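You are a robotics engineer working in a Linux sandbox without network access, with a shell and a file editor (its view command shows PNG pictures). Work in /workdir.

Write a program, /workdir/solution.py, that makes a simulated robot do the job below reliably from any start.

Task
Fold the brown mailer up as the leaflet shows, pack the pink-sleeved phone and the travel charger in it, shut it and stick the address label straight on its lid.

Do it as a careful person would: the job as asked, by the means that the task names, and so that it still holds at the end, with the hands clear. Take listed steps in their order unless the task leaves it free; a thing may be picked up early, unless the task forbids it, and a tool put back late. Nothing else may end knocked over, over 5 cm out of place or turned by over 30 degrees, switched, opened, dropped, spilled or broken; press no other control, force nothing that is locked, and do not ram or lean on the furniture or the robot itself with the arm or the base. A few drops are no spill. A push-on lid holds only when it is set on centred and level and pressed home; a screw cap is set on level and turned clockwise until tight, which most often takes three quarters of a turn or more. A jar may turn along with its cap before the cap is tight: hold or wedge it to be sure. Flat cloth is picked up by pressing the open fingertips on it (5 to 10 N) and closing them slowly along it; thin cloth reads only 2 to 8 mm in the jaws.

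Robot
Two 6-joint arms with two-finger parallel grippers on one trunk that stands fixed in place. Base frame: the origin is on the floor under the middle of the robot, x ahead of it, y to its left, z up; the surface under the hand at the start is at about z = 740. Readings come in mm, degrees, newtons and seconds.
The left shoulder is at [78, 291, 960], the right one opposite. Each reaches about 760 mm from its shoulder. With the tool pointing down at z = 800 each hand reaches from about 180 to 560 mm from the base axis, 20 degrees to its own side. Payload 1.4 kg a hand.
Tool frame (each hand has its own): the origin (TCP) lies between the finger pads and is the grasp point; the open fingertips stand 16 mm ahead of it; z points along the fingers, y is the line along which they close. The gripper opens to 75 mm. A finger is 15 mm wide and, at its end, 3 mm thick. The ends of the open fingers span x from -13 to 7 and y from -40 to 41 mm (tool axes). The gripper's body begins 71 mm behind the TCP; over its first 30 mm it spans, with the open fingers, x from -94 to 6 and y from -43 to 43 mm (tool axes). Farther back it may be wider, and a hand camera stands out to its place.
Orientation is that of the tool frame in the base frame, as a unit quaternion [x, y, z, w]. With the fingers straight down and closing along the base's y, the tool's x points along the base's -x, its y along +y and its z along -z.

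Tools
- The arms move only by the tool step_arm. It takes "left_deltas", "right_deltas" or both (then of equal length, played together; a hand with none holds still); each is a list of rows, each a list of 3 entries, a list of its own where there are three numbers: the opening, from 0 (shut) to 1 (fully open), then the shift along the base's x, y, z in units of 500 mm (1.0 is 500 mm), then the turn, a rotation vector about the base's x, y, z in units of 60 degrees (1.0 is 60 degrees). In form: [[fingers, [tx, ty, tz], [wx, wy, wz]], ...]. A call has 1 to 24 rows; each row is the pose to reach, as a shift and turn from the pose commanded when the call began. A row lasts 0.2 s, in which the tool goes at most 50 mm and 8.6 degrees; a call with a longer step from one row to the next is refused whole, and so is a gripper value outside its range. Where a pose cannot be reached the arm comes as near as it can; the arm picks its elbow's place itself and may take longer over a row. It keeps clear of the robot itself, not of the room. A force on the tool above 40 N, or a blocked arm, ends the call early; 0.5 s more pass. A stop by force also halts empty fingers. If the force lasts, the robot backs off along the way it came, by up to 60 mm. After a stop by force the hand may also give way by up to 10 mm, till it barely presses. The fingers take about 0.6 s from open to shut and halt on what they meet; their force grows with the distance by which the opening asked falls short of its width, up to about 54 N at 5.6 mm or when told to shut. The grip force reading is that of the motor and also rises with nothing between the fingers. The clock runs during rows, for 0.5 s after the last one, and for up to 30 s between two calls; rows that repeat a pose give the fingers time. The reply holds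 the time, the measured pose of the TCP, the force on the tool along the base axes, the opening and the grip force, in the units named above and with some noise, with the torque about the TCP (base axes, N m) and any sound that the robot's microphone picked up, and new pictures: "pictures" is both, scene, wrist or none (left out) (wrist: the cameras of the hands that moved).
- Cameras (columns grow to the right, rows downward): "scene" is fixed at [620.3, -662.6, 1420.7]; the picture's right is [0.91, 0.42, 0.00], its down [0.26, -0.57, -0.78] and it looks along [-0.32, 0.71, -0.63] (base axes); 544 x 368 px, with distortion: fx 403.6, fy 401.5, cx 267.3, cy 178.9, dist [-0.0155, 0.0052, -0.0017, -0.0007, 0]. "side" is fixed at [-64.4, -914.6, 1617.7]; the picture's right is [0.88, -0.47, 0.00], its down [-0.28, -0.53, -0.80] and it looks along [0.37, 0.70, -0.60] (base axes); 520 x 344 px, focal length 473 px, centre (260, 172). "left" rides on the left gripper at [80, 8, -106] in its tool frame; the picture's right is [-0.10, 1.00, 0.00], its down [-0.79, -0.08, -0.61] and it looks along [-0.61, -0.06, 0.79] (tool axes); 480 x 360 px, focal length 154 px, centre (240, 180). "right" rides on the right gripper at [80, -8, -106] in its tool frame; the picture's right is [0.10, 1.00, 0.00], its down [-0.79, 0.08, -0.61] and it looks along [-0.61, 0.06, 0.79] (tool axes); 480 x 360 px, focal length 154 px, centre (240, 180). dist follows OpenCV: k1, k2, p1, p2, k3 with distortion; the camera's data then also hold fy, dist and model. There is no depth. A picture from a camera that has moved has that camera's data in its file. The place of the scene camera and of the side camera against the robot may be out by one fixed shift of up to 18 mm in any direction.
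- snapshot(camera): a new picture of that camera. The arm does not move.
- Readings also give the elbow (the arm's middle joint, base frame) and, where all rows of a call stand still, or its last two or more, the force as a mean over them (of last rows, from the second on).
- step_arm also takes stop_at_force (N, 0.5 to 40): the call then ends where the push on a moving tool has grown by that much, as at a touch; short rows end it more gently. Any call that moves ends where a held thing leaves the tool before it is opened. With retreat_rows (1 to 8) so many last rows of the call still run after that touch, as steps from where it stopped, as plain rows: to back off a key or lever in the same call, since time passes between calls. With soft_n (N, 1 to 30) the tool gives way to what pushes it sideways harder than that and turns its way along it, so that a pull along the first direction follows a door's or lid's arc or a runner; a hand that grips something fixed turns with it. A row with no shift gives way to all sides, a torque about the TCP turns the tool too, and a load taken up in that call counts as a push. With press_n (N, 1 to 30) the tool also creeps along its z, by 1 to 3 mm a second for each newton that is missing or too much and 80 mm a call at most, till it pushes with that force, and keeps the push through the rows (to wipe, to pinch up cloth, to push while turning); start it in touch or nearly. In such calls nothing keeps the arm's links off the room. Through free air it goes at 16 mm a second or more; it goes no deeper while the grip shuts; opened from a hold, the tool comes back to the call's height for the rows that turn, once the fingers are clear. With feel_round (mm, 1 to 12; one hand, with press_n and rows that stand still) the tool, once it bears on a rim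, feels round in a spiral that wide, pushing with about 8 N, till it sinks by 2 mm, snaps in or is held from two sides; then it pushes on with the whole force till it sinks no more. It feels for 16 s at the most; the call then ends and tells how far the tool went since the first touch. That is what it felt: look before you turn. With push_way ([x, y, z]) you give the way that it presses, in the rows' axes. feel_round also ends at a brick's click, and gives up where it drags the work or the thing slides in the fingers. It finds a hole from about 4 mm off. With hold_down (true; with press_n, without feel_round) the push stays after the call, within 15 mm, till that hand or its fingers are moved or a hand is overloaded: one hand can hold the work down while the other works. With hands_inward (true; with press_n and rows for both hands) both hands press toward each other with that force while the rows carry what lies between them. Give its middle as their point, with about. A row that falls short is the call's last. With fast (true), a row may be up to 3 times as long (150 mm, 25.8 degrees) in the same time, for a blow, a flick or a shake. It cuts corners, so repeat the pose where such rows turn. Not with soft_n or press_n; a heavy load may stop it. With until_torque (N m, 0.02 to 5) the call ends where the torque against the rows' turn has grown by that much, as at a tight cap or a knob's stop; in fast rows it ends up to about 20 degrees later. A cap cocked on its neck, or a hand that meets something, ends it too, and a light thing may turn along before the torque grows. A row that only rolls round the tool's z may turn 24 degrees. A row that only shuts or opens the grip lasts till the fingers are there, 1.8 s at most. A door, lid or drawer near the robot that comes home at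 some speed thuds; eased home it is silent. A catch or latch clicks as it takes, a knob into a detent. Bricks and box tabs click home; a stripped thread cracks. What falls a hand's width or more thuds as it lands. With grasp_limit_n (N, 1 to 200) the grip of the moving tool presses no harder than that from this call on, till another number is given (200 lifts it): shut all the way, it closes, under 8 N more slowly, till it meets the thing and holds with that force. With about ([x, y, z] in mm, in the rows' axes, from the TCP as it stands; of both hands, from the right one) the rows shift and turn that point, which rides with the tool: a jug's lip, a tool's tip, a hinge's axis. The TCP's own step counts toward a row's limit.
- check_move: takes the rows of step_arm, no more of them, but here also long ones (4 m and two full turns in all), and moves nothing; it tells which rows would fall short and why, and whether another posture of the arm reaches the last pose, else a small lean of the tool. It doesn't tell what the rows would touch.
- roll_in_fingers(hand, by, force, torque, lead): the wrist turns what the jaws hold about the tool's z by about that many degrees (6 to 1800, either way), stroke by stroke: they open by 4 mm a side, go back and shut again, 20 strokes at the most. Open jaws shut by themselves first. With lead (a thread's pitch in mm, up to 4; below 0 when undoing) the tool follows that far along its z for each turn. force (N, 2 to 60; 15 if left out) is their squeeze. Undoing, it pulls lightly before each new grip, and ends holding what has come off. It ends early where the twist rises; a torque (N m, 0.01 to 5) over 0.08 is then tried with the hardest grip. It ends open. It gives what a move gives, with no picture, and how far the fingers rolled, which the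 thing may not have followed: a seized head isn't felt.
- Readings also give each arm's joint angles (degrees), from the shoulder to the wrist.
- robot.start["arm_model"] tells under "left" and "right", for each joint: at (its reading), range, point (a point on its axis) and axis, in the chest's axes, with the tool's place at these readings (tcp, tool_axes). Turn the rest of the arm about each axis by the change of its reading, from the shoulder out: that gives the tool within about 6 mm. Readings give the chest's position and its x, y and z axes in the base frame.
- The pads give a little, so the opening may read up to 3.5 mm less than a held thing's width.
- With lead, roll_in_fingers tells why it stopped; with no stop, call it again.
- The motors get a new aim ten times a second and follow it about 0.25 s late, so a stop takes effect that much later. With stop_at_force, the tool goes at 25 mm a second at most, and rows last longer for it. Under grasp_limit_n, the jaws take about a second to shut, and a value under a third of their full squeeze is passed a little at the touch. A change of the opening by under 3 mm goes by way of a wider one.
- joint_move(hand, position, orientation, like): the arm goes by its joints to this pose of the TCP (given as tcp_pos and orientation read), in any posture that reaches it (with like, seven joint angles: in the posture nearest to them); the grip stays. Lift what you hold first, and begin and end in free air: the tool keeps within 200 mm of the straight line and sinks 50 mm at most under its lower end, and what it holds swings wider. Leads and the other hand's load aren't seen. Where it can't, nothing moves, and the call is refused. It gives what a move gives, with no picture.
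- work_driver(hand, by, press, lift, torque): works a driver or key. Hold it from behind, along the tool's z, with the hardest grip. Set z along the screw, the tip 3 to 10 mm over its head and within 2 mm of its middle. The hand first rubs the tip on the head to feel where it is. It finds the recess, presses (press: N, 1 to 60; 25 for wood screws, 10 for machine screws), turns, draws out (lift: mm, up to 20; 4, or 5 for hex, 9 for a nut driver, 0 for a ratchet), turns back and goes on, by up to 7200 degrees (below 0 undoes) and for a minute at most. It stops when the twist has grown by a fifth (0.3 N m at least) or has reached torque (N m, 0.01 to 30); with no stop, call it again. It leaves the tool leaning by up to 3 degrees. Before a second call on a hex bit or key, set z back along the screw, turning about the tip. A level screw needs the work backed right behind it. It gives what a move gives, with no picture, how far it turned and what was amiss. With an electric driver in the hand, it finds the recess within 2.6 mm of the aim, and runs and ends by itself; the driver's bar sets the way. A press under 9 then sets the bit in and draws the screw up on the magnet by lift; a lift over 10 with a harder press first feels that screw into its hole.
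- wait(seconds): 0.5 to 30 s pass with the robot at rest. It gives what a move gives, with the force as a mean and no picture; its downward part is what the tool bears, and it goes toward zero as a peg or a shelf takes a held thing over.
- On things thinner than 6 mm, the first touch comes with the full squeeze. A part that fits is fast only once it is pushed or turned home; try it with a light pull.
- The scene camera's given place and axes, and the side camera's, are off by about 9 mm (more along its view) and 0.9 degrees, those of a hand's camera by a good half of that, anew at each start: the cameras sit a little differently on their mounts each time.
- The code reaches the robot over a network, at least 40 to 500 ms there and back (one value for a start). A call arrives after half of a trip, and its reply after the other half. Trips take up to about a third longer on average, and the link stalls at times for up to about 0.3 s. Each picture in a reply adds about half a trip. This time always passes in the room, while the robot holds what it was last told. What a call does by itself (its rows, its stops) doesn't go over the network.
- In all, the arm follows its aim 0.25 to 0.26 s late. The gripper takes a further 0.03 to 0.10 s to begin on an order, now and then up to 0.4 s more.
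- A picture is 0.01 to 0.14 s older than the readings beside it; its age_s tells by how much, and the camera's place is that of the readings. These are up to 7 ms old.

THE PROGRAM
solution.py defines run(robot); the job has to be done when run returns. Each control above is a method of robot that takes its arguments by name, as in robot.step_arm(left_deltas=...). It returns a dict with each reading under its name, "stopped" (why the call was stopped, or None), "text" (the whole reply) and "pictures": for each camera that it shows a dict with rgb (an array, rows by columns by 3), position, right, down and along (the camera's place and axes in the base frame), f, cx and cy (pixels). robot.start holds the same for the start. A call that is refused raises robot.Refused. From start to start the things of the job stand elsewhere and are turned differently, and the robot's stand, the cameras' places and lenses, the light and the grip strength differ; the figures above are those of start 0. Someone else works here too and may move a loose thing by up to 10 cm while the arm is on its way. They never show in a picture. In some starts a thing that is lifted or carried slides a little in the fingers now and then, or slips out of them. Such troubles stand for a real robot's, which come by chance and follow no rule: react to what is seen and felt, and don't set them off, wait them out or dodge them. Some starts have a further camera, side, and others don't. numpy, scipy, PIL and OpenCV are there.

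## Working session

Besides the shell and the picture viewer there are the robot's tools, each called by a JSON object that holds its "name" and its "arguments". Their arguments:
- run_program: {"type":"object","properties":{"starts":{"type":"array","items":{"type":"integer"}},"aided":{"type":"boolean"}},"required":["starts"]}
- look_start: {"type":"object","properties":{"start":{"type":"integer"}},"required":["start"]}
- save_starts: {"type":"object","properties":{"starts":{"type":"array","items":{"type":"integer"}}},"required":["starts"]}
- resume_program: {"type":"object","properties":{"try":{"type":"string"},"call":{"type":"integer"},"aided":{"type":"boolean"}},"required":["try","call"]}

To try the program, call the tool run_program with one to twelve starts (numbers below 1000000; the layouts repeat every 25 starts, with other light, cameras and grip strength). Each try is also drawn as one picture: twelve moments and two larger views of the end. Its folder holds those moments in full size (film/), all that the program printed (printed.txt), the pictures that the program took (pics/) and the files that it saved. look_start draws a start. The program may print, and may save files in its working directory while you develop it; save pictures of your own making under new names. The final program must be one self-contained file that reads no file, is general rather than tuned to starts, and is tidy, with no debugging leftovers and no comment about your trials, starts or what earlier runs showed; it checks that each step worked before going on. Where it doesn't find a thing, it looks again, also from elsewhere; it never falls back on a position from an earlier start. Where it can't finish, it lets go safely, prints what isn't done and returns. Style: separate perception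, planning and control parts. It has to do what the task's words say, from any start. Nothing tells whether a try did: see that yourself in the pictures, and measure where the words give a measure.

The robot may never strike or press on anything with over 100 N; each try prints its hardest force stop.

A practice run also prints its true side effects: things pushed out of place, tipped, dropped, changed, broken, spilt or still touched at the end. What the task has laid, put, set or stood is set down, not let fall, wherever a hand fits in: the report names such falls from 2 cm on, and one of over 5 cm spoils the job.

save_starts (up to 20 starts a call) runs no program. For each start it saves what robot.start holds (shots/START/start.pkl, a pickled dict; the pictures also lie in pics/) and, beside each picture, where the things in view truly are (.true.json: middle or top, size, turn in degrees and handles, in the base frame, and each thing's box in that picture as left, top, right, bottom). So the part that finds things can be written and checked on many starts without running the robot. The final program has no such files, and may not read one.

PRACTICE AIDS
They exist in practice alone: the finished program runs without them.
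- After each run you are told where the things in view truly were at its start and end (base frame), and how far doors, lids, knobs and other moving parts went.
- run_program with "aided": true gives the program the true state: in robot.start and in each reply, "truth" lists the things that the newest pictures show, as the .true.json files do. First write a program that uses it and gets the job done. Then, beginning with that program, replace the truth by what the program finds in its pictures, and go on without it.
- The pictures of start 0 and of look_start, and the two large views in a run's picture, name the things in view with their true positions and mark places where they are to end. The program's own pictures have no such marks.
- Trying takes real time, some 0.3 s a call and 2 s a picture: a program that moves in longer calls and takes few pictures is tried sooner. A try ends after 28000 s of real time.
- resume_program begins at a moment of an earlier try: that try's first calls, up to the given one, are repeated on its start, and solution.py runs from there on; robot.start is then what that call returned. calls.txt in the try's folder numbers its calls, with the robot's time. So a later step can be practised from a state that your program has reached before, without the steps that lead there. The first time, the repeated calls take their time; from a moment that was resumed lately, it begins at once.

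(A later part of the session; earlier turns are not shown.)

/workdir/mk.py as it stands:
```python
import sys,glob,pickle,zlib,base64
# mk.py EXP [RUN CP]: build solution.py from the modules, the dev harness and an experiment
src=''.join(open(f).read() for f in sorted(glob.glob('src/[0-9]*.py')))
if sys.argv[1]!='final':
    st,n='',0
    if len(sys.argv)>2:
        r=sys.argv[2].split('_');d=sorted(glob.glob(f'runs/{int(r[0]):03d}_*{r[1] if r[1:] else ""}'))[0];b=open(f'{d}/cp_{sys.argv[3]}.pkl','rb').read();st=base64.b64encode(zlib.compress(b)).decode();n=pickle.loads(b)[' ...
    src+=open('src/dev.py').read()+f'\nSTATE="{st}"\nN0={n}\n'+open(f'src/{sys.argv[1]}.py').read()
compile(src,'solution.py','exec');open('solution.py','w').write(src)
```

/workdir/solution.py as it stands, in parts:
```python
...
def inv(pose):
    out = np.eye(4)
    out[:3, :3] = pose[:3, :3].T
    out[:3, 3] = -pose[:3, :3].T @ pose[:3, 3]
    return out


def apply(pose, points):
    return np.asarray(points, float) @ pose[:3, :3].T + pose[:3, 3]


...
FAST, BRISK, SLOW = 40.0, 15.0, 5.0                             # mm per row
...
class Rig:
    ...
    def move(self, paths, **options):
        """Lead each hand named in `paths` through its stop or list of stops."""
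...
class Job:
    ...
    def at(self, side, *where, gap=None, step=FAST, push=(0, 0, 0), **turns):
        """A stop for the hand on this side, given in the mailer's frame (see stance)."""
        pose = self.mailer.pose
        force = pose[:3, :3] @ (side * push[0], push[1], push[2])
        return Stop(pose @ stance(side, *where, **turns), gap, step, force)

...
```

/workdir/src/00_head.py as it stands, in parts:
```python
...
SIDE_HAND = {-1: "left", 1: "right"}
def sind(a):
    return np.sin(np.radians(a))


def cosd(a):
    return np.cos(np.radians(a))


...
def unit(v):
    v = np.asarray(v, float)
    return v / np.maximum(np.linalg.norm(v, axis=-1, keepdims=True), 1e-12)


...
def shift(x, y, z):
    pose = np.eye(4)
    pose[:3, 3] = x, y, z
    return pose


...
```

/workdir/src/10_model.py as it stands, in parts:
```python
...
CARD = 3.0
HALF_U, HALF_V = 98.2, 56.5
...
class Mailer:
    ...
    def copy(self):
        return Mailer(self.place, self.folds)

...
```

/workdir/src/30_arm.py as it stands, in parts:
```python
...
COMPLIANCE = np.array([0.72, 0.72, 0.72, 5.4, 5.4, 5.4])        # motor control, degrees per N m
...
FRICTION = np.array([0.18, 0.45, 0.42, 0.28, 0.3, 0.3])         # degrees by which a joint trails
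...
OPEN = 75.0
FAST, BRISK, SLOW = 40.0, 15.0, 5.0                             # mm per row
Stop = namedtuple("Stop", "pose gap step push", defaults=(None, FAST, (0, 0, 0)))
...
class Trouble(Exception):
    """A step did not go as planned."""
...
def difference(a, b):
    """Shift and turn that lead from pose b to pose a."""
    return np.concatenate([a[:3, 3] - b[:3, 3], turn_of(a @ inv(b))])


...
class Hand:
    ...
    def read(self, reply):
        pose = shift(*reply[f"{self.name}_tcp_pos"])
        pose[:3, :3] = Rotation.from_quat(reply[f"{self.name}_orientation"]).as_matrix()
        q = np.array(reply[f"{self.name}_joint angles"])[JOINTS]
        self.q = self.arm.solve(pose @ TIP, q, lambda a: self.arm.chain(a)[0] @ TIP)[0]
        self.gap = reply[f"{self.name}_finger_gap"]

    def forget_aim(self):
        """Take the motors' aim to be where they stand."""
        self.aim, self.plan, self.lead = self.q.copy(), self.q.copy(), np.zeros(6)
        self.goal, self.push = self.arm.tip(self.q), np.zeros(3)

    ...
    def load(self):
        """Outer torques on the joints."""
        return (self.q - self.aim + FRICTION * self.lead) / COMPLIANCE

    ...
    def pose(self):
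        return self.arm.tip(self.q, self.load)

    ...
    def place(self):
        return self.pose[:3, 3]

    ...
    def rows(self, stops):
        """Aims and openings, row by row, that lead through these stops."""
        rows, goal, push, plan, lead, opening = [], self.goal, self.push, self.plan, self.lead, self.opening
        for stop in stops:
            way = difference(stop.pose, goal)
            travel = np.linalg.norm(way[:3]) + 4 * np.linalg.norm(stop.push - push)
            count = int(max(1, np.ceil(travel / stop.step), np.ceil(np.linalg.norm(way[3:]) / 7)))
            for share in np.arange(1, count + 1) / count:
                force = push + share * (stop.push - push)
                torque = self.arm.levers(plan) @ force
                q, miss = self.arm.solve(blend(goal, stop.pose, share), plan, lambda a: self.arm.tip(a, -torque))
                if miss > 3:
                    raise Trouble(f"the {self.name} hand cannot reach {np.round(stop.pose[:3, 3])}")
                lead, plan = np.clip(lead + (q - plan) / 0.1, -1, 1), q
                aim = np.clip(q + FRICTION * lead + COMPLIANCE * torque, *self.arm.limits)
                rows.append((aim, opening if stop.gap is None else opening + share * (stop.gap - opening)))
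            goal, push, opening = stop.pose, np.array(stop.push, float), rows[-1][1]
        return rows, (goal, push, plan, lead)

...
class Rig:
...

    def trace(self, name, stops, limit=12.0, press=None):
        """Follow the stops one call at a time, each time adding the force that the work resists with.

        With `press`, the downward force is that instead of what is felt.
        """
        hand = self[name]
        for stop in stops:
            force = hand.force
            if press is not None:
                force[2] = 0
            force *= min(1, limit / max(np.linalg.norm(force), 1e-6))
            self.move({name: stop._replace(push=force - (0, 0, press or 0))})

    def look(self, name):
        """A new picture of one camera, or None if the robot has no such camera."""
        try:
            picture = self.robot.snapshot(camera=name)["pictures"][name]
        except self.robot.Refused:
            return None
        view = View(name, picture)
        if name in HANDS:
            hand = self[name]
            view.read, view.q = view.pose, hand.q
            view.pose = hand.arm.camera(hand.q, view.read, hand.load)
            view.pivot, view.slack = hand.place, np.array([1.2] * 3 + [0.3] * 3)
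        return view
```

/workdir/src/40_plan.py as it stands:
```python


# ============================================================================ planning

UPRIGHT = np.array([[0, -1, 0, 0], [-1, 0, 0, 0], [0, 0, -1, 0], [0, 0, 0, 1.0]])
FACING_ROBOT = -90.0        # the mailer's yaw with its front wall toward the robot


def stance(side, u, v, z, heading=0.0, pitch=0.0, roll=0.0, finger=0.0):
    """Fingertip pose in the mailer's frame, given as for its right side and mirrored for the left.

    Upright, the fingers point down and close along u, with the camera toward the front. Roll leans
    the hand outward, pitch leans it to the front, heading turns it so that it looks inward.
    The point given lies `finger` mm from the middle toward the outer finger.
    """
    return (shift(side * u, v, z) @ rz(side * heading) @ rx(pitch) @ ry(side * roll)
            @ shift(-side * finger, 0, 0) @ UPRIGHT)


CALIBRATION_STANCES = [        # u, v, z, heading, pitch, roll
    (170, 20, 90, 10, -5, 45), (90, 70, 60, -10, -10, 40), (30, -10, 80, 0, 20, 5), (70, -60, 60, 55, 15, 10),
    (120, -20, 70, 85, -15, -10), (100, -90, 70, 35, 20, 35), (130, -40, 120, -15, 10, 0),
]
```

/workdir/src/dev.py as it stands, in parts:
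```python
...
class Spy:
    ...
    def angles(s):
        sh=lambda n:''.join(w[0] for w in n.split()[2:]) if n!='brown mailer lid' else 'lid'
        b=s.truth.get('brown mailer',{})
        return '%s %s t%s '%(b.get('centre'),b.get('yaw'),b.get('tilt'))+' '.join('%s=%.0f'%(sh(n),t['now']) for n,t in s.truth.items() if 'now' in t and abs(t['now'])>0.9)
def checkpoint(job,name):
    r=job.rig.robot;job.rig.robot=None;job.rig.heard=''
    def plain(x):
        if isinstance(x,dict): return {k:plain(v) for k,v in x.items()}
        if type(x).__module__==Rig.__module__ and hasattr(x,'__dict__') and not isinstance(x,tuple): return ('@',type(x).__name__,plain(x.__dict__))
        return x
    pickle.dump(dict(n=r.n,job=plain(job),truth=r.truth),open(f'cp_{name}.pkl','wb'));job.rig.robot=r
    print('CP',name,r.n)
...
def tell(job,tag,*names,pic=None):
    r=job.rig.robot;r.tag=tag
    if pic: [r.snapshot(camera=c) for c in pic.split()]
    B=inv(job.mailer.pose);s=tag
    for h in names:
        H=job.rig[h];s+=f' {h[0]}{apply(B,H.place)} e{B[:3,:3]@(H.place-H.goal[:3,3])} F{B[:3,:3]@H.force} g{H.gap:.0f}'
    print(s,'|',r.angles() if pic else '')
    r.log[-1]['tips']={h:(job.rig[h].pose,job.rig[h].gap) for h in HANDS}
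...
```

{"name": "run_program", "arguments": {"starts": [2], "aided": true}}

```text
start 2: the program ran to its end; ended at 87 s after 51 calls; force stops 0; side effects: none; picture: runs/014_start2/film.png
truly, at the start (base frame, mm): brown mailer middle [395.0, -31.0, 741.0], turned -90.0 degrees; pink-sleeved phone middle [289.0, 353.0, 748.0], turned 93.0 degrees; brown mailer inside top [399.0, -31.0, 743.0], turned -90.0 degrees; travel charger middle [466.0, 368.0, 749.0], turned -29.0 degrees; address label middle [326.0, -352.0, 815.0], turned -87.0 degrees; brown mailer front wall middle [310.0, -31.0, 741.0], turned to 0.0 degrees (shut 90.0, open 0.0); brown mailer right front ear middle [311.0, -151.0, 741.0], turned to -0.0 degrees (shut 90.0, open 0.0); brown mailer right outer wall middle [396.0, -159.0, 741.0], turned to -0.0 degrees (shut 90.0, open 0.0); brown mailer right wall top middle [396.0, -191.0, 741.0], turned to 0.0 degrees (shut 90.0, open 0.0); brown mailer left front ear middle [311.0, 88.0, 741.0], turned to -0.0 degrees (shut 90.0, open 0.0); brown mailer right inner wall middle [396.0, -223.0, 741.0], turned to 0.0 degrees (shut 90.0, open 0.0); brown mailer back wall middle [481.0, -31.0, 741.0], turned to -0.0 degrees (shut 90.0, open 0.0); brown mailer left inner wall middle [395.0, 161.0, 741.0], turned to 0.0 degrees (shut 90.0, open 0.0); brown mailer right back ear middle [480.0, -151.0, 741.0], turned to 0.0 degrees (shut 90.0, open 0.0); brown mailer left wall top middle [395.0, 129.0, 741.0], turned to 0.0 degrees (shut 90.0, open 0.0); brown mailer left outer wall middle [395.0, 96.0, 741.0], turned to -0.0 degrees (shut 90.0, open 0.0)
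truly, at the end (base frame, mm): brown mailer middle [393.0, -23.0, 741.0], turned -90.0 degrees; pink-sleeved phone middle [289.0, 353.0, 748.0], turned 93.0 degrees; brown mailer inside top [397.0, -23.0, 743.0], turned -90.0 degrees; travel charger middle [466.0, 368.0, 749.0], turned -29.0 degrees; address label middle [326.0, -352.0, 815.0], turned -87.0 degrees; label feeder middle [369.0, -350.0, 777.0], turned -87.0 degrees; brown mailer left inner wall middle [392.0, 169.0, 742.0], turned to 0.3 degrees (shut 90.0, open 0.0); brown mailer right inner wall middle [394.0, -214.0, 742.0], turned to -0.0 degrees (shut 90.0, open 0.0); brown mailer left wall top middle [392.0, 137.0, 742.0], turned to -0.2 degrees (shut 90.0, open 0.0); brown mailer right wall top middle [394.0, -182.0, 742.0], turned to 0.0 degrees (shut 90.0, open 0.0); brown mailer left outer wall middle [392.0, 105.0, 742.0], turned to 0.1 degrees (shut 90.0, open 0.0); brown mailer right outer wall middle [394.0, -150.0, 742.0], turned to 0.0 degrees (shut 90.0, open 0.0); brown mailer left front ear middle [308.0, 97.0, 742.0], turned to 0.0 degrees (shut 90.0, open 0.0); brown mailer right front ear middle [309.0, -143.0, 742.0], turned to 0.0 degrees (shut 90.0, open 0.0); brown mailer left back ear middle [476.0, 98.0, 742.0], turned to 0.0 degrees (shut 90.0, open 0.0); brown mailer right back ear middle [478.0, -142.0, 742.0], turned to 0.0 degrees (shut 90.0, open 0.0)
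truly, parts that move: brown mailer front wall turns from 90 (shut) to 0 (open) degrees: 0 at the start, 0 to 0.1 on the way, 0.1 at the end; brown mailer right front ear turns from 90 (shut) to 0 (open) degrees: -0 at the start, -0 to -0 on the way, 0 at the end; brown mailer right outer wall turns from 90 (shut) to 0 (open) degrees: -0 at the start, -0 to 0.1 on the way, 0 at the end; brown mailer right wall top turns from 90 (shut) to 0 (open) degrees: 0 at the start, 0 to 0 on the way, 0 at the end; brown mailer left front ear turns from 90 (shut) to 0 (open) degrees: -0 at the start, -0 to -0 on the way, 0 at the end; brown mailer right inner wall turns from 90 (shut) to 0 (open) degrees: 0 at the start, 0 to 0 on the way, -0 at the end; brown mailer back wall turns from 90 (shut) to 0 (open) degrees: -0 at the start, -0 to -0 on the way, -0 at the end; brown mailer left inner wall turns from 90 (shut) to 0 (open) degrees: 0 at the start, 0 to 0.3 on the way, 0.3 at the end
CP cal 33
press l[-110.3   -3.7    3.5] e[-0.3 -3.7  0.5] F[-0.1  0.2 -3.8] g0 r[111.9  -3.9   3.9] e[ 1.9 -3.9  0.9] F[-0.5  0.4 -4.4] g0 | [395.0, -31.0, 741.0] -90.0 t0 
drag10,0 l[-113.3   -1.8    4.2] e[ 6.7 -1.8  1.2] F[-1.5  0.4 -2.7] g0 r[111.5  -4.7   4. ] e[11.5 -4.7  1. ] F[-4.1  1.5 -9.1] g0 | 
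drag20,0 l[-125.    -0.1    4.3] e[ 5.  -0.1  1.3] F[-2.7  0.3 -3.5] g0 r[78.8  9.9  5. ] e[-11.2   9.9   2. ] F[-1.1  0.4  0.2] g0 | 
drag40,0 l[-149.3    1.7    4.3] e[0.7 1.7 1.3] F[-2.6  0.2 -5.4] g0 r[75.7 11.4  4.5] e[ 5.7 11.4  1.5] F[-2.7 -0.5 -5.1] g0 | 
drag60,0 l[-170.8    0.9    4.1] e[-0.8  0.9  1.1] F[-2.2  0.  -5.4] g0 r[53.4  5.6  4.6] e[3.4 5.6 1.6] F[-3.8 -0.8 -4.7] g0 | [394.0, -23.0, 741.0] -90.0 t0 
drag60,5 l[-170.2    0.9    4.1] e[-0.6 10.5  1.1] F[-1.9 -0.9 -4.6] g0 r[44.6  4.2  5.5] e[-5.  -5.4  2.5] F[-3.3  0.1 -4.9] g0 | 
drag60,10 l[-171.9   -6.6    4.6] e[-3.6 12.5  1.6] F[-0.8 -2.  -5.2] g0 r[43.6  4.2  4.1] e[ -4.7 -14.9   1.1] F[-2.6  1.9 -4.6] g0 | 
drag60,20 l[-170.2  -25.1    4. ] e[-6.8 12.5  1. ] F[ 1.2 -3.1 -5.5] g0 r[39.1 21.7  4.5] e[ -4.3 -15.9   1.5] F[-2.2  3.9 -5.1] g0 | [395.0, -22.0, 741.0] -89.0 t0 
drag60,10 l[-169.   -27.4    3.5] e[-0.7 -8.3  0.5] F[ 1.5 -2.2 -5.3] g0 r[38.9 43.4  5.5] e[-9.5 24.3  2.5] F[0.4 0.8 0.2] g0 | 
drag60,0 l[-169.7  -29.     3.4] e[  0.3 -29.    0.4] F[ 2.   0.9 -7.2] g0 r[49.7 21.6  6.1] e[-0.3 21.6  3.1] F[ 0.7 -2.  -2.3] g0 | 
drag60,0 l[-170.2  -30.5    2.9] e[ -0.2 -30.5  -0.1] F[ 2.4  4.3 -6.9] g0 r[50.4 15.6  5.6] e[ 0.4 15.6  2.6] F[ 0.7 -3.9 -3.2] g0 | [394.0, -22.0, 741.0] -90.0 t0 
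end | [393.0, -23.0, 741.0] -90.0 t0 
CP moved 51
calls 51 real 88
```

```bash
cd /workdir
cat > src/x3.py <<'E'
def experiment(job,r):
    G=job.rig
    G.move({'right':[job.at(1,20,0,40,0,15,10,gap=0),job.at(1,20,0,8,0,15,10,step=BRISK),job.at(1,20,0,3,0,15,10,step=SLOW,push=(0,0,-15))]});tell(job,'hold','right')
    for roll,gap,F in [(50,0,3),(50,0,6),(40,0,5),(50,40,3),(40,40,3),(30,40,3),(20,40,3),(30,40,6)]:
        A=lambda u,z,**k: job.at(-1,u,0,z,0,0,roll,finger=gap/2,gap=gap,**k)
        G.move({'left':[A(228,30),A(228,6,step=BRISK),A(228,1,step=SLOW,push=(0,0,-1))]})
        B=inv(job.mailer.pose);lo=lambda:apply(B@G['left'].pose,(0,gap/2,0))
        s=f'roll{roll} gap{gap} F{F}: {lo()}'
        G.move({'left':A(220,1,step=3,push=(-F,0,-1))});s+=f' in{lo()} {B[:3,:3]@G["left"].force}'
        G.move({'left':A(219,14,step=3,push=(-F,0,0))});s+=f' up{lo()} {B[:3,:3]@G["left"].force}'
        r.snapshot(camera='left');print(s,r.angles())
        G.move({'left':[A(232,14,step=SLOW),A(232,30)]})
E
python3 mk.py x3 14 cal
```

```text
resume 014_start2 33
```

{"name": "resume_program", "arguments": {"try": "014_start2", "call": 33, "aided": true}}

```text
start 2: the program ran to its end; ended at 143 s after 41 calls; force stops 0; side effects: post box is still touched; picture: runs/015_start2/film.png
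truly, at the start (base frame, mm): brown mailer middle [395.0, -31.0, 741.0], turned -90.0 degrees; pink-sleeved phone middle [289.0, 353.0, 748.0], turned 93.0 degrees; brown mailer inside top [399.0, -31.0, 743.0], turned -90.0 degrees; travel charger middle [466.0, 368.0, 749.0], turned -29.0 degrees; address label middle [326.0, -352.0, 815.0], turned -87.0 degrees; brown mailer front wall middle [310.0, -31.0, 741.0], turned to 0.0 degrees (shut 90.0, open 0.0); brown mailer right front ear middle [311.0, -151.0, 741.0], turned to -0.0 degrees (shut 90.0, open 0.0); brown mailer right outer wall middle [396.0, -159.0, 741.0], turned to -0.0 degrees (shut 90.0, open 0.0); brown mailer right wall top middle [396.0, -191.0, 741.0], turned to 0.0 degrees (shut 90.0, open 0.0); brown mailer left front ear middle [311.0, 88.0, 741.0], turned to -0.0 degrees (shut 90.0, open 0.0); brown mailer right inner wall middle [396.0, -223.0, 741.0], turned to 0.0 degrees (shut 90.0, open 0.0); brown mailer back wall middle [481.0, -31.0, 741.0], turned to -0.0 degrees (shut 90.0, open 0.0); brown mailer left inner wall middle [395.0, 161.0, 741.0], turned to 0.0 degrees (shut 90.0, open 0.0); brown mailer right back ear middle [480.0, -151.0, 741.0], turned to 0.0 degrees (shut 90.0, open 0.0); brown mailer left wall top middle [395.0, 129.0, 741.0], turned to 0.0 degrees (shut 90.0, open 0.0); brown mailer left outer wall middle [395.0, 96.0, 741.0], turned to -0.0 degrees (shut 90.0, open 0.0)
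truly, at the end (base frame, mm): brown mailer middle [395.0, -31.0, 741.0], turned -90.0 degrees; pink-sleeved phone middle [289.0, 353.0, 748.0], turned 93.0 degrees; brown mailer inside top [399.0, -31.0, 743.0], turned -90.0 degrees; travel charger middle [466.0, 368.0, 749.0], turned -29.0 degrees; address label middle [326.0, -352.0, 815.0], turned -87.0 degrees; brown mailer left inner wall middle [395.0, 160.0, 742.0], turned to 0.8 degrees (shut 90.0, open 0.0); brown mailer left wall top middle [395.0, 129.0, 742.0], turned to 0.6 degrees (shut 90.0, open 0.0); brown mailer front wall middle [310.0, -31.0, 742.0], turned to 0.0 degrees (shut 90.0, open 0.0); brown mailer back wall middle [481.0, -31.0, 741.0], turned to 0.0 degrees (shut 90.0, open 0.0); brown mailer right outer wall middle [396.0, -159.0, 741.0], turned to 0.0 degrees (shut 90.0, open 0.0); brown mailer left outer wall middle [395.0, 96.0, 741.0], turned to 0.0 degrees (shut 90.0, open 0.0); brown mailer right front ear middle [312.0, -151.0, 742.0], turned to 0.0 degrees (shut 90.0, open 0.0); brown mailer right back ear middle [480.0, -151.0, 741.0], turned to 0.0 degrees (shut 90.0, open 0.0); brown mailer right wall top middle [396.0, -191.0, 742.0], turned to -0.0 degrees (shut 90.0, open 0.0); brown mailer left back ear middle [479.0, 89.0, 742.0], turned to 0.0 degrees (shut 90.0, open 0.0); brown mailer left front ear middle [311.0, 88.0, 742.0], turned to 0.0 degrees (shut 90.0, open 0.0)
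truly, parts that move: brown mailer front wall turns from 90 (shut) to 0 (open) degrees: 0 at the start, 0 to 0 on the way, 0 at the end; brown mailer right front ear turns from 90 (shut) to 0 (open) degrees: -0 at the start, -0 to -0 on the way, 0 at the end; brown mailer right outer wall turns from 90 (shut) to 0 (open) degrees: -0 at the start, -0 to -0 on the way, 0 at the end; brown mailer right wall top turns from 90 (shut) to 0 (open) degrees: 0 at the start, 0 to 0 on the way, -0 at the end; brown mailer left front ear turns from 90 (shut) to 0 (open) degrees: -0 at the start, -0 to -0 on the way, 0 at the end; brown mailer right inner wall turns from 90 (shut) to 0 (open) degrees: 0 at the start, 0 to 0 on the way, -0 at the end; brown mailer back wall turns from 90 (shut) to 0 (open) degrees: -0 at the start, -0 to -0 on the way, 0 at the end; brown mailer left inner wall turns from 90 (shut) to 0 (open) degrees: 0 at the start, 0 to 5.2 on the way, 0.8 at the end
hold r[21.1 -3.5  4.5] e[ 1.1 -3.5  1.5] F[ -0.3   0.3 -15.7] g0 | 
roll50 gap0 F3: [-228.8    1.9    1.8] in[-217.    -1.1    2.7] [ 1.6 -0.4 -0.1] up[-208.9   -5.1   20. ] [-0.3  0.1  0.3] [395.0, -31.0, 741.0] -90.0 t0 
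roll50 gap0 F6: [-228.3    0.5    2.1] in[-217.3   -3.2    2.3] [ 5.3  0.3 -1.1] up[-215.8   -3.5   15.7] [5.1 0.3 0.1] [395.0, -31.0, 741.0] -90.0 t0 liw=4 lwt=4 low=3
roll40 gap0 F5: [-229.1   -3.2    1.4] in[-217.8   -1.8    1.6] [ 4.5 -0.4 -1.5] up[-199.8   -4.7   23.6] [-0.6  0.1  0.9] [395.0, -31.0, 741.0] -90.0 t0 
roll50 gap40 F3: [-228.8   -0.5    2.6] in[-216.1   -2.     3.2] [ 1.4 -0.6 -0.4] up[-215.6   -2.9   14.8] [ 1.7 -0.1  0.4] [395.0, -31.0, 741.0] -90.0 t0 liw=2 lwt=2 low=4
roll40 gap40 F3: [-228.    -2.6    2.1] in[-216.6   -2.8    3. ] [ 2.2 -0.2 -1.3] up[-216.    -2.5   16.4] [ 2.7  0.2 -0.8] [395.0, -31.0, 741.0] -90.0 t0 liw=2 lwt=3 low=5
roll30 gap40 F3: [-229.7   -2.1    1.6] in[-216.6   -2.4    1.7] [ 2.3  0.  -1.5] up[-215.1   -1.6   15.4] [ 2.4  0.4 -0.5] [395.0, -31.0, 741.0] -90.0 t0 liw=3 lwt=3 low=5
roll20 gap40 F3: [-229.6   -1.8    0.8] in[-216.9   -0.8    1.1] [ 2.5  0.2 -1.4] up[-216.2   -0.5   15.2] [ 2.7  0.4 -0.5] [395.0, -31.0, 741.0] -90.0 t0 liw=2 lwt=3 low=5
roll30 gap40 F6: [-229.5   -2.2    1.2] in[-217.    -2.4    1.5] [ 5.6 -0.  -2.1] up[-208.3    0.1   19.7] [ 4.2  0.3 -1.1] [395.0, -31.0, 741.0] -90.0 t0 liw=5 lwt=6 low=8
calls 74 real 95
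```

```bash
cd /workdir
python3 - <<'E'
p='/workdir/src/30_arm.py';s=open(p).read()
a=s.index("    def trace(");b=s.index("    def look(")
s=s[:a]+'''    def trace(self, name, stops, limit=12.0):
        """Follow the stops one call at a time, each time adding the force that the work resists with.

        A stop's own push is kept as it is; the felt force is added across it only.
        """
        hand = self[name]
        for stop in stops:
            way = unit(stop.push)
            force = hand.force - way * (way @ hand.force)
            force *= min(1, limit / max(np.linalg.norm(force), 1e-6))
            self.move({name: stop._replace(push=force + stop.push)})

'''+s[b:]
open(p,'w').write(s)
p='/workdir/src/40_plan.py';s=open(p).read()
s+='''

def front_arc(angle, radius, behind=0.0):
    """(v, z) of a point of the front wall, or one `behind` its middle plane, at this fold angle."""
    return (-HALF_V - radius * cosd(angle) - behind * sind(angle),
            CARD / 2 + radius * sind(angle) - behind * cosd(angle))
'''
open(p,'w').write(s)
p='/workdir/src/50_job.py';s=open(p).read()
s+='''
    def hold(self, side, u, v, force=15.0, turns=(0, 10, 25)):
        """Press the blank down with the shut fingers."""
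        self.rig.move({SIDE_HAND[side]: [self.at(side, u, v, 90, *turns, gap=0),
                                         self.at(side, u, v, 10, *turns, step=BRISK),
                                         self.at(side, u, v, CARD, *turns, step=SLOW, push=(0, 0, -force))]})

    def lift_off(self, side, height=90.0):
        hand = self.rig[SIDE_HAND[side]]
        here = hand.pose
        self.rig.move({hand.name: [Stop(here, None, BRISK), Stop(shift(0, 0, height) @ here, None, BRISK)]})
'''
open(p,'w').write(s)
E
cat > src/x4.py <<'E'
def experiment(job,r):
    G=job.rig;h='right'
    job.hold(-1,70,30)
    def A(v,z,lean=25,gap=40,**k): return job.at(1,75,v,z,90,20,-lean,finger=-gap/2,gap=gap,**k)
    G.move({h:[A(-123,60),A(-123,6,step=BRISK),A(-123,1,step=SLOW,push=(0,0,-1))]});tell(job,'down',h)
    G.move({h:A(-113,1,step=3,push=(0,3,-1))});tell(job,'in',h)
    for a in (12,24,36,48,60):
        G.trace(h,[A(*front_arc(a,57,1),step=SLOW,push=(0,3*cosd(a),-3*sind(a)))]);tell(job,f'a{a}',h,pic=h if a in(24,60) else None)
    for a,rad in ((66,50),(72,44),(85,44),(100,44),(115,44),(130,44),(145,44),(155,44),(165,44),(168,44)):
        G.trace(h,[A(*front_arc(a,rad,3),step=SLOW)]);tell(job,f'a{a}',h,pic=h if a in(72,115,168) else None)
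    G.move({h:[A(*front_arc(a,44,6),step=10) for a in (150,130,110,90,75)]+[A(-80,90,step=BRISK)]});tell(job,'rest',h,pic=h)
    checkpoint(job,'front')
    for a in (70,50,30,10):
        B=lambda v,z,**k: job.at(1,75,v,z,90,20,0,gap=0,**k)
        G.move({h:[B(-20,90),B(-20,45)]})
        G.trace(h,[B(*front_arc(b,45,-5),step=SLOW) for b in list(range(80,a,-15))+[a,a]]);tell(job,f'rev{a}',h,pic=h)
        G.move({h:[B(*front_arc(b,45,-8),step=10) for b in range(a,120,20)]+[B(-20,90)]});tell(job,'rest',pic=h)
E
python3 mk.py x4 14 cal
```

```text
resume 014_start2 33
```

{"name": "resume_program", "arguments": {"try": "014_start2", "call": 33, "aided": true}}

```text
start 2: the program ran to its end; ended at 164 s after 62 calls; force stops 0; side effects: post box is still touched; picture: runs/016_start2/film.png
truly, at the start (base frame, mm): brown mailer middle [395.0, -31.0, 741.0], turned -90.0 degrees; pink-sleeved phone middle [289.0, 353.0, 748.0], turned 93.0 degrees; brown mailer inside top [399.0, -31.0, 743.0], turned -90.0 degrees; travel charger middle [466.0, 368.0, 749.0], turned -29.0 degrees; address label middle [326.0, -352.0, 815.0], turned -87.0 degrees; brown mailer front wall middle [310.0, -31.0, 741.0], turned to 0.0 degrees (shut 90.0, open 0.0); brown mailer right front ear middle [311.0, -151.0, 741.0], turned to -0.0 degrees (shut 90.0, open 0.0); brown mailer right outer wall middle [396.0, -159.0, 741.0], turned to -0.0 degrees (shut 90.0, open 0.0); brown mailer right wall top middle [396.0, -191.0, 741.0], turned to 0.0 degrees (shut 90.0, open 0.0); brown mailer left front ear middle [311.0, 88.0, 741.0], turned to -0.0 degrees (shut 90.0, open 0.0); brown mailer right inner wall middle [396.0, -223.0, 741.0], turned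 to 0.0 degrees (shut 90.0, open 0.0); brown mailer back wall middle [481.0, -31.0, 741.0], turned to -0.0 degrees (shut 90.0, open 0.0); brown mailer left inner wall middle [395.0, 161.0, 741.0], turned to 0.0 degrees (shut 90.0, open 0.0); brown mailer right back ear middle [480.0, -151.0, 741.0], turned to 0.0 degrees (shut 90.0, open 0.0); brown mailer left wall top middle [395.0, 129.0, 741.0], turned to 0.0 degrees (shut 90.0, open 0.0); brown mailer left outer wall middle [395.0, 96.0, 741.0], turned to -0.0 degrees (shut 90.0, open 0.0)
truly, at the end (base frame, mm): brown mailer middle [395.0, -31.0, 741.0], turned -90.0 degrees; pink-sleeved phone middle [289.0, 353.0, 748.0], turned 93.0 degrees; brown mailer inside top [399.0, -31.0, 743.0], turned -90.0 degrees; travel charger middle [466.0, 368.0, 749.0], turned -29.0 degrees; address label middle [326.0, -352.0, 815.0], turned -87.0 degrees; brown mailer left outer wall middle [395.0, 96.0, 742.0], turned to 0.0 degrees (shut 90.0, open 0.0); brown mailer left back ear middle [479.0, 89.0, 742.0], turned to 0.0 degrees (shut 90.0, open 0.0); brown mailer left wall top middle [395.0, 129.0, 742.0], turned to -0.0 degrees (shut 90.0, open 0.0); brown mailer back wall middle [481.0, -31.0, 741.0], turned to 0.0 degrees (shut 90.0, open 0.0); brown mailer left inner wall middle [395.0, 160.0, 742.0], turned to -0.0 degrees (shut 90.0, open 0.0); brown mailer left front ear middle [311.0, 88.0, 742.0], turned to 0.0 degrees (shut 90.0, open 0.0); brown mailer right outer wall middle [396.0, -159.0, 742.0], turned to -0.0 degrees (shut 90.0, open 0.0); brown mailer right front ear middle [312.0, -151.0, 742.0], turned to -0.0 degrees (shut 90.0, open 0.0); brown mailer right wall top middle [396.0, -191.0,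 742.0], turned to -0.0 degrees (shut 90.0, open 0.0); brown mailer front wall middle [310.0, -32.0, 742.0], turned to 0.0 degrees (shut 90.0, open 0.0); brown mailer left lid wing middle [565.0, 78.0, 741.0], turned to 0.0 degrees (shut 90.0, open 0.0)
truly, parts that move: brown mailer front wall turns from 90 (shut) to 0 (open) degrees: 0 at the start, 0 to 0 on the way, 0 at the end; brown mailer right front ear turns from 90 (shut) to 0 (open) degrees: -0 at the start, -0 to -0 on the way, -0 at the end; brown mailer right outer wall turns from 90 (shut) to 0 (open) degrees: -0 at the start, -0 to -0 on the way, -0 at the end; brown mailer right wall top turns from 90 (shut) to 0 (open) degrees: 0 at the start, 0 to 0 on the way, -0 at the end; brown mailer left front ear turns from 90 (shut) to 0 (open) degrees: -0 at the start, -0 to -0 on the way, 0 at the end; brown mailer right inner wall turns from 90 (shut) to 0 (open) degrees: 0 at the start, 0 to 0 on the way, -0 at the end; brown mailer back wall turns from 90 (shut) to 0 (open) degrees: -0 at the start, -0 to -0 on the way, 0 at the end; brown mailer left inner wall turns from 90 (shut) to 0 (open) degrees: 0 at the start, 0 to 0 on the way, -0 at the end
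down r[  81.5 -107.4    9.6] e[ 3.6 -2.5  0.7] F[-1.1  2.4 -5.3] g40 | 
in r[  83.4 -107.8    8.2] e[  5.5 -13.   -0.8] F[ -2.8  11.5 -14.6] g40 | 
a12 r[  76.8 -108.5    9.3] e[ -1.1 -14.2 -11. ] F[ 0.3 -1.9 -2.2] g40 | 
a24 r[ 86.5 -94.2  26.3] e[ 8.6 -3.4 -5.4] F[-0.4  0.6 -1.2] g40 | [395.0, -31.0, 741.0] -90.0 t0 
a36 r[ 75.2 -78.7  46. ] e[-2.7  6.4  3.9] F[-0.3  1.  -1.6] g40 | 
a48 r[ 76.6 -73.5  51.3] e[-1.3  3.7  0.1] F[ 0.6 -0.9  1.2] g40 | 
a60 r[ 84.8 -70.1  55.1] e[ 6.9 -2.4 -3.2] F[ 0.1  0.6 -1.1] g40 | [395.0, -31.0, 741.0] -90.0 t0 
a66 r[ 80.1 -62.9  51.4] e[ 2.2 -1.4 -2.5] F[-0.   0.2  0. ] g40 | 
a72 r[ 75.8 -53.3  51.4] e[-2.1  1.5  1. ] F[ 0.3 -0.1  0.7] g40 | [395.0, -31.0, 741.0] -90.0 t0 
a85 r[ 77.6 -45.1  53.9] e[-0.3  0.   0.9] F[-0.1  0.7 -0.7] g40 | 
a100 r[ 77.8 -32.5  53. ] e[-0.1  1.2 -0.3] F[-0.   0.2 -0.4] g40 | 
a115 r[ 77.5 -22.6  49. ] e[-0.4 -0.1 -1.6] F[ 0.3 -0.6  1.1] g40 | [395.0, -31.0, 741.0] -90.0 t0 
a130 r[ 76.1 -12.2  46.5] e[-1.8  0.2  1.4] F[-0.   0.7 -0.6] g40 | 
a145 r[76.5 -1.5 38.1] e[-1.4  2.5  1. ] F[-0.1  0.7 -1. ] g40 | 
a155 r[76.9  1.8 30.7] e[-1.   1.5 -0. ] F[ 0.1  0.1 -0. ] g40 | 
a165 r[75.8  3.9 24.2] e[-2.   0.5  0.4] F[-0.   0.6 -1.3] g40 | 
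a168 r[77.5  5.5 21.4] e[-0.4  1.4 -0.1] F[ 0.1 -0.  -0.2] g40 | [395.0, -31.0, 741.0] -90.0 t0 
rest r[ 77.3 -61.1  99.8] e[-0.6  0.8  1.9] F[ 0.1 -0.  -0.3] g40 | [395.0, -31.0, 741.0] -90.0 t0 
CP front 59
rev70 r[ 75.5 -67.8  46.7] e[ 0.5 -0.6  1.2] F[ 0.1 -0.1 -0.1] g0 | [395.0, -31.0, 741.0] -90.0 t0 
rest | [395.0, -31.0, 741.0] -90.0 t0 
rev50 r[ 75.4 -83.3  38.9] e[ 0.4 -1.7 -0.2] F[-0.1 -0.2  0.4] g0 | [395.0, -31.0, 741.0] -90.0 t0 
rest | [395.0, -31.0, 741.0] -90.0 t0 
rev30 r[ 77.6 -97.   26.1] e[ 2.6 -4.  -2.2] F[ 0.3 -0.2  2.2] g0 | [395.0, -31.0, 741.0] -90.0 t0 
rest | [395.0, -31.0, 741.0] -90.0 t0 
rev10 r[  75.3 -100.4   12.8] e[ 0.3 -0.5 -1.4] F[ 0.3 -0.1  2.7] g0 | [395.0, -31.0, 741.0] -90.0 t0 
rest | [395.0, -31.0, 741.0] -90.0 t0 
calls 95 real 116
```

```bash
cd /workdir; python3 - <<'E'
p='/workdir/src/30_arm.py';s=open(p).read()
s=s.replace("        self.aim, self.plan, self.lead = self.q.copy(), self.q.copy(), np.zeros(6)\n","        self.aim, self.plan, self.lead, self.trim = self.q.copy(), self.q.copy(), np.zeros(6), np.zeros(6)\n")
s=s.replace("(self.q - self.aim + FRICTION * self.lead) / COMPLIANCE","(self.q - self.aim + FRICTION * self.lead + self.trim) / COMPLIANCE")
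s=s.replace("aim = np.clip(q + FRICTION * lead + COMPLIANCE * torque, *self.arm.limits)","aim = np.clip(q + FRICTION * lead + self.trim + COMPLIANCE * torque, *self.arm.limits)")
s=s.replace("        for stop in stops:\n            way = difference(stop.pose, goal)\n","        if any(stop.step >= FAST for stop in stops):\n            self.trim = np.zeros(6)\n        for stop in stops:\n            way = difference(stop.pose, goal)\n")
s=s.replace('''    def trace(self''','''    def settle(self, *names, within=1.2):
        """In free air: make up for what the joints' friction left undone."""
        for _ in range(3):
            off = [self[name] for name in names if np.linalg.norm(self[name].place - self[name].goal[:3, 3]) > within]
            for hand in off:
                short = hand.plan - hand.q
                onward = (hand.aim - hand.q) * np.sign(short) > 0.6 * FRICTION
                needed = np.abs(short) > 0.06
                hand.trim = np.where(needed, np.where(onward, hand.trim + short, 0), hand.trim)
                hand.lead = np.where(needed & ~onward, np.sign(short), hand.lead)
            if off:
                self.move({hand.name: Stop(hand.goal, step=SLOW) for hand in off})

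    def trace(self''')
open(p,'w').write(s)
p='/workdir/src/50_job.py';s=open(p).read()
s+='''
    def catch_edge(self, side, stop_at, push):
        """Set a finger pad against the edge of a flap that lies flat.

        stop_at(out, z, ...) gives the stop with the fingertip `out` mm off the edge at height z.
        """
        hand = self.rig[SIDE_HAND[side]]
        edge = stop_at(0, 0).pose[:3, 3]
        outward = stop_at(1, 0).pose[:3, 3] - edge
        for attempt in range(3):
            self.rig.move({hand.name: [stop_at(5 + attempt, 20, step=BRISK), stop_at(5 + attempt, 6, step=SLOW)]})
            self.rig.settle(hand.name)
            self.rig.move({hand.name: stop_at(5 + attempt, -attempt * 0.7, step=2)})
            floor = hand.place[2] - edge[2]
            tell(self, 'down', hand.name)
            for rise in (0, 1, 2, 3):
                self.rig.move({hand.name: stop_at(-2, floor + rise - attempt * 0.7, step=2.5, push=push)})
                out = (hand.place - edge) @ outward
                tell(self, 'in %.1f z %.1f' % (out, hand.place[2] - edge[2]), hand.name)
                if out < 0.5:
                    break
            if -5.5 < out < 0.5:
                return
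        raise Trouble("could not catch the edge of a flap")
'''
open(p,'w').write(s)
p='/workdir/src/x4.py';s=open(p).read()
a=s.index("    G.move({h:[A(-123,60)");b=s.index("    for a in (12,24")
s=s[:a]+"    G.move({h:A(-120,60)});job.catch_edge(1,lambda o,z,**k:A(-114.6-o,z,**k),(0,3,0))\n"+s[b:]
s=s.replace("lean=25","lean=20").replace("tell(job,f'a{a}',h,pic=h if a in(24,60) else None)","a in(24,60) and tell(job,f'a{a}',h,pic=h)").replace("tell(job,f'a{a}',h,pic=h if a in(72,115,168) else None)","a in(72,115,145,168) and tell(job,f'a{a}',h,pic=h)")
open(p,'w').write(s)
E
python3 mk.py x4 14 cal
```

```text
resume 014_start2 33
```

{"name": "resume_program", "arguments": {"try": "014_start2", "call": 33, "aided": true}}

```text
start 2: the program ran to its end; ended at 95 s after 18 calls; force stops 0; side effects: post box is still touched; picture: runs/017_start2/film.png
truly, at the start (base frame, mm): brown mailer middle [395.0, -31.0, 741.0], turned -90.0 degrees; pink-sleeved phone middle [289.0, 353.0, 748.0], turned 93.0 degrees; brown mailer inside top [399.0, -31.0, 743.0], turned -90.0 degrees; travel charger middle [466.0, 368.0, 749.0], turned -29.0 degrees; address label middle [326.0, -352.0, 815.0], turned -87.0 degrees; brown mailer front wall middle [310.0, -31.0, 741.0], turned to 0.0 degrees (shut 90.0, open 0.0); brown mailer right front ear middle [311.0, -151.0, 741.0], turned to -0.0 degrees (shut 90.0, open 0.0); brown mailer right outer wall middle [396.0, -159.0, 741.0], turned to -0.0 degrees (shut 90.0, open 0.0); brown mailer right wall top middle [396.0, -191.0, 741.0], turned to 0.0 degrees (shut 90.0, open 0.0); brown mailer left front ear middle [311.0, 88.0, 741.0], turned to -0.0 degrees (shut 90.0, open 0.0); brown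 mailer right inner wall middle [396.0, -223.0, 741.0], turned to 0.0 degrees (shut 90.0, open 0.0); brown mailer back wall middle [481.0, -31.0, 741.0], turned to -0.0 degrees (shut 90.0, open 0.0); brown mailer left inner wall middle [395.0, 161.0, 741.0], turned to 0.0 degrees (shut 90.0, open 0.0); brown mailer right back ear middle [480.0, -151.0, 741.0], turned to 0.0 degrees (shut 90.0, open 0.0); brown mailer left wall top middle [395.0, 129.0, 741.0], turned to 0.0 degrees (shut 90.0, open 0.0); brown mailer left outer wall middle [395.0, 96.0, 741.0], turned to -0.0 degrees (shut 90.0, open 0.0)
truly, at the end (base frame, mm): brown mailer middle [395.0, -31.0, 741.0], turned -90.0 degrees; pink-sleeved phone middle [289.0, 353.0, 748.0], turned 93.0 degrees; brown mailer inside top [399.0, -31.0, 743.0], turned -90.0 degrees; travel charger middle [466.0, 368.0, 749.0], turned -29.0 degrees; address label middle [326.0, -352.0, 815.0], turned -87.0 degrees; brown mailer left outer wall middle [395.0, 96.0, 741.0], turned to 0.0 degrees (shut 90.0, open 0.0); brown mailer right front ear middle [311.0, -151.0, 742.0], turned to -0.0 degrees (shut 90.0, open 0.0); brown mailer left back ear middle [479.0, 89.0, 741.0], turned to 0.0 degrees (shut 90.0, open 0.0); brown mailer front wall middle [310.0, -31.0, 742.0], turned to 0.0 degrees (shut 90.0, open 0.0); brown mailer left wall top middle [395.0, 129.0, 742.0], turned to -0.0 degrees (shut 90.0, open 0.0); brown mailer back wall middle [481.0, -31.0, 741.0], turned to 0.0 degrees (shut 90.0, open 0.0); brown mailer right outer wall middle [396.0, -159.0, 742.0], turned to -0.0 degrees (shut 90.0, open 0.0); brown mailer left inner wall middle [395.0, 160.0, 742.0], turned to -0.0 degrees (shut 90.0, open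 0.0); brown mailer left front ear middle [311.0, 88.0, 742.0], turned to 0.0 degrees (shut 90.0, open 0.0); brown mailer right wall top middle [396.0, -191.0, 742.0], turned to -0.0 degrees (shut 90.0, open 0.0); brown mailer left lid wing middle [565.0, 78.0, 742.0], turned to 0.0 degrees (shut 90.0, open 0.0)
truly, parts that move: brown mailer front wall turns from 90 (shut) to 0 (open) degrees: 0 at the start, 0 to 0 on the way, 0 at the end; brown mailer right front ear turns from 90 (shut) to 0 (open) degrees: -0 at the start, -0 to -0 on the way, -0 at the end; brown mailer right outer wall turns from 90 (shut) to 0 (open) degrees: -0 at the start, -0 to -0 on the way, -0 at the end; brown mailer right wall top turns from 90 (shut) to 0 (open) degrees: 0 at the start, 0 to 0 on the way, -0 at the end; brown mailer left front ear turns from 90 (shut) to 0 (open) degrees: -0 at the start, -0 to -0 on the way, 0 at the end; brown mailer right inner wall turns from 90 (shut) to 0 (open) degrees: 0 at the start, 0 to 0 on the way, -0 at the end; brown mailer back wall turns from 90 (shut) to 0 (open) degrees: -0 at the start, -0 to -0 on the way, 0 at the end; brown mailer left inner wall turns from 90 (shut) to 0 (open) degrees: 0 at the start, 0 to 0 on the way, -0 at the end
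down r[  79.5 -103.2    7.5] e[ 2.2 -2.4  1.1] F[-0.1  0.7 -1. ] g40 | 
in -22.2 z 10.4 r[ 69.8 -73.7  16.8] e[-7.5 20.2  9.3] F[ 0.9 -1.6  4.3] g40 | 
down r[  79.4 -104.1    7.6] e[ 2.1 -2.3  1.9] F[-0.7  1.9 -3.4] g40 | 
in -17.3 z 8.6 r[ 69.7 -78.5  15. ] e[-7.6 15.3  8.1] F[ 0.9 -0.1  2.8] g40 | 
down r[  78.8 -104.8    8. ] e[ 1.5 -2.   3. ] F[-1.4  3.  -6.3] g40 | 
in -6.0 z 6.3 r[ 72.1 -89.8  12.8] e[-5.2  4.   6.2] F[-1.   5.6 -5.7] g40 | 
Traceback (most recent call last):
  File "solution.py", line 812, in run
    try: experiment(restore(spy) if STATE else Job(spy),spy)
         ~~~~~~~~~~^^^^^^^^^^^^^^^^^^^^^^^^^^^^^^^^^^^^^^^^^
  File "solution.py", line 823, in experiment
    G.move({h:A(-120,60)});job.catch_edge(1,lambda o,z,**k:A(-114.6-o,z,**k),(0,3,0))
                           ~~~~~~~~~~~~~~^^^^^^^^^^^^^^^^^^^^^^^^^^^^^^^^^^^^^^^^^^^^
  File "solution.py", line 763, in catch_edge
    raise Trouble("could not catch the edge of a flap")
<run_path>.Trouble: could not catch the edge of a flap

calls 51 real 33
```

```bash
cd /workdir; cat > src/x5.py <<'E'
def experiment(job,r):
    G=job.rig;h='right'
    job.hold(-1,70,30)
    B=inv(job.mailer.pose)
    for head,pitch,lean,dz,fz in [(90,0,20,0,-1),(90,0,30,0,-1),(90,0,40,0,-1),(90,-12,30,0,-1),(90,20,30,0,-1),(90,0,30,0,-3),(90,0,10,0,-1),(90,0,30,1.5,0),(70,0,30,0,-1)]:
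        gap=40
        def A(v,z,**k): return job.at(1,75,v,z,head,pitch,-lean,finger=-gap/2,gap=gap,**k)
        lo=lambda:apply(B@G[h].pose,(0,gap/2,0))[1:]
        try:
            G.move({h:[A(-120,30),A(-120,6,step=SLOW)]});G.settle(h)
            G.move({h:A(-120,dz,step=2)});s=f'{head,pitch,lean,dz,fz}: {lo()} {(B[:3,:3]@G[h].force)[1:]}'
            G.move({h:A(-113,dz,step=2.5,push=(0,3,fz))});s+=f' in{lo()} {(B[:3,:3]@G[h].force)[1:]}'
            G.move({h:A(-112,8,step=2.5,push=(0,3,0))});s+=f' up{lo()} {(B[:3,:3]@G[h].force)[1:]}'
            r.snapshot(camera=h);print(s,r.angles()[28:])
            G.move({h:[A(-124,12,step=SLOW),A(-124,30)]})
        except Trouble as e: print(e)
E
python3 mk.py x5 14 cal
```

```text
resume 014_start2 33
```

{"name": "resume_program", "arguments": {"try": "014_start2", "call": 33, "aided": true}}

```text
start 2: the program ran to its end; ended at 192 s after 77 calls; force stops 0; side effects: post box is still touched; picture: runs/018_start2/film.png
truly, at the start (base frame, mm): brown mailer middle [395.0, -31.0, 741.0], turned -90.0 degrees; pink-sleeved phone middle [289.0, 353.0, 748.0], turned 93.0 degrees; brown mailer inside top [399.0, -31.0, 743.0], turned -90.0 degrees; travel charger middle [466.0, 368.0, 749.0], turned -29.0 degrees; address label middle [326.0, -352.0, 815.0], turned -87.0 degrees; brown mailer front wall middle [310.0, -31.0, 741.0], turned to 0.0 degrees (shut 90.0, open 0.0); brown mailer right front ear middle [311.0, -151.0, 741.0], turned to -0.0 degrees (shut 90.0, open 0.0); brown mailer right outer wall middle [396.0, -159.0, 741.0], turned to -0.0 degrees (shut 90.0, open 0.0); brown mailer right wall top middle [396.0, -191.0, 741.0], turned to 0.0 degrees (shut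 90.0, open 0.0); brown mailer left front ear middle [311.0, 88.0, 741.0], turned to -0.0 degrees (shut 90.0, open 0.0); brown mailer right inner wall middle [396.0, -223.0, 741.0], turned to 0.0 degrees (shut 90.0, open 0.0); brown mailer back wall middle [481.0, -31.0, 741.0], turned to -0.0 degrees (shut 90.0, open 0.0); brown mailer left inner wall middle [395.0, 161.0, 741.0], turned to 0.0 degrees (shut 90.0, open 0.0); brown mailer right back ear middle [480.0, -151.0, 741.0], turned to 0.0 degrees (shut 90.0, open 0.0); brown mailer left wall top middle [395.0, 129.0, 741.0], turned to 0.0 degrees (shut 90.0, open 0.0); brown mailer left outer wall middle [395.0, 96.0, 741.0], turned to -0.0 degrees (shut 90.0, open 0.0)
truly, at the end (base frame, mm): brown mailer middle [397.0, -32.0, 741.0], turned -89.0 degrees; pink-sleeved phone middle [289.0, 353.0, 748.0], turned 93.0 degrees; brown mailer inside top [401.0, -32.0, 743.0], turned -89.0 degrees; travel charger middle [466.0, 368.0, 749.0], turned -29.0 degrees; address label middle [326.0, -352.0, 815.0], turned -87.0 degrees; brown mailer left outer wall middle [394.0, 95.0, 742.0], turned to 0.0 degrees (shut 90.0, open 0.0); brown mailer left back ear middle [479.0, 90.0, 742.0], turned to 0.0 degrees (shut 90.0, open 0.0); brown mailer right front ear middle [316.0, -154.0, 742.0], turned to -0.0 degrees (shut 90.0, open 0.0); brown mailer left wall top middle [394.0, 128.0, 742.0], turned to -0.0 degrees (shut 90.0, open 0.0); brown mailer front wall middle [312.0, -34.0, 742.0], turned to 0.0 degrees (shut 90.0, open 0.0); brown mailer back wall middle [483.0, -30.0, 741.0], turned to 0.0 degrees (shut 90.0, open 0.0); brown mailer left inner wall middle [393.0, 160.0, 742.0], turned to -0.0 degrees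 (shut 90.0, open 0.0); brown mailer left front ear middle [310.0, 86.0, 741.0], turned to 0.0 degrees (shut 90.0, open 0.0); brown mailer right outer wall middle [400.0, -160.0, 742.0], turned to 0.0 degrees (shut 90.0, open 0.0); brown mailer left lid wing middle [565.0, 80.0, 741.0], turned to 0.0 degrees (shut 90.0, open 0.0); brown mailer right wall top middle [401.0, -192.0, 742.0], turned to -0.0 degrees (shut 90.0, open 0.0)
truly, parts that move: brown mailer front wall turns from 90 (shut) to 0 (open) degrees: 0 at the start, 0 to 1.3 on the way, 0 at the end; brown mailer right front ear turns from 90 (shut) to 0 (open) degrees: -0 at the start, -0 to -0 on the way, -0 at the end; brown mailer right outer wall turns from 90 (shut) to 0 (open) degrees: -0 at the start, -0 to 0.1 on the way, 0 at the end; brown mailer right wall top turns from 90 (shut) to 0 (open) degrees: 0 at the start, 0 to 0 on the way, -0 at the end; brown mailer left front ear turns from 90 (shut) to 0 (open) degrees: -0 at the start, -0 to -0 on the way, 0 at the end; brown mailer right inner wall turns from 90 (shut) to 0 (open) degrees: 0 at the start, 0 to 0 on the way, -0 at the end; brown mailer back wall turns from 90 (shut) to 0 (open) degrees: -0 at the start, -0 to -0 on the way, 0 at the end; brown mailer left inner wall turns from 90 (shut) to 0 (open) degrees: 0 at the start, 0 to 0 on the way, -0 at the end
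(90, 0, 20, 0, -1): [-119.3    0.6] [-0.4  0.4] in[-113.3    0.8] [ 3.9 -2.3] up[-92.2  15. ] [-0.8  2.2] t0 
(90, 0, 30, 0, -1): [-122.1    1.1] [ 0.8 -1. ] in[-112.8    1. ] [ 4.1 -2.7] up[-100.7   14.2] [0.3 1.6] t0 
(90, 0, 40, 0, -1): [-120.4    1.9] [-0.3  0.7] in[-112.1    1.7] [ 3.5 -1.4] up[-101.2   17.4] [0.5 0.2] t0 
(90, -12, 30, 0, -1): [-119.     3.7] [-0.1 -0.1] in[-111.     3.5] [ 3.4 -2.3] up[-98.4  15.5] [0.1 0.5] t0 
(90, 20, 30, 0, -1): [-120.6    2.1] [ 2.5 -3.8] in[-121.2    1.2] [ 12.  -13.9] up[-96.8  17. ] [-1.9  4.5] t0 
(90, 0, 30, 0, -3): [-119.1    1.8] [-0.5  0.7] in[-110.7    1.4] [ 2.8 -2.4] up[-97.2  18.5] [0.6 0.1] t0 
(90, 0, 10, 0, -1): [-120.1    0.4] [-0.   0.3] in[-111.9    0.9] [ 3.2 -1.7] up[-92.7  15.4] [ 1.  -0.6] t0 fw=1
(90, 0, 30, 1.5, 0): [-119.8    1.5] [-0.  -0.4] in[-100.1    6.9] [0.3 0.3] up[-97.3  16.4] [0.3 0.1] t0 
(70, 0, 30, 0, -1): [-121.3    1.5] [ 0.5 -0.9] in[-113.7    1.7] [ 4.2 -2.5] up[-95.6  15.4] [-0.2  0.6] t0 
calls 110 real 120
```

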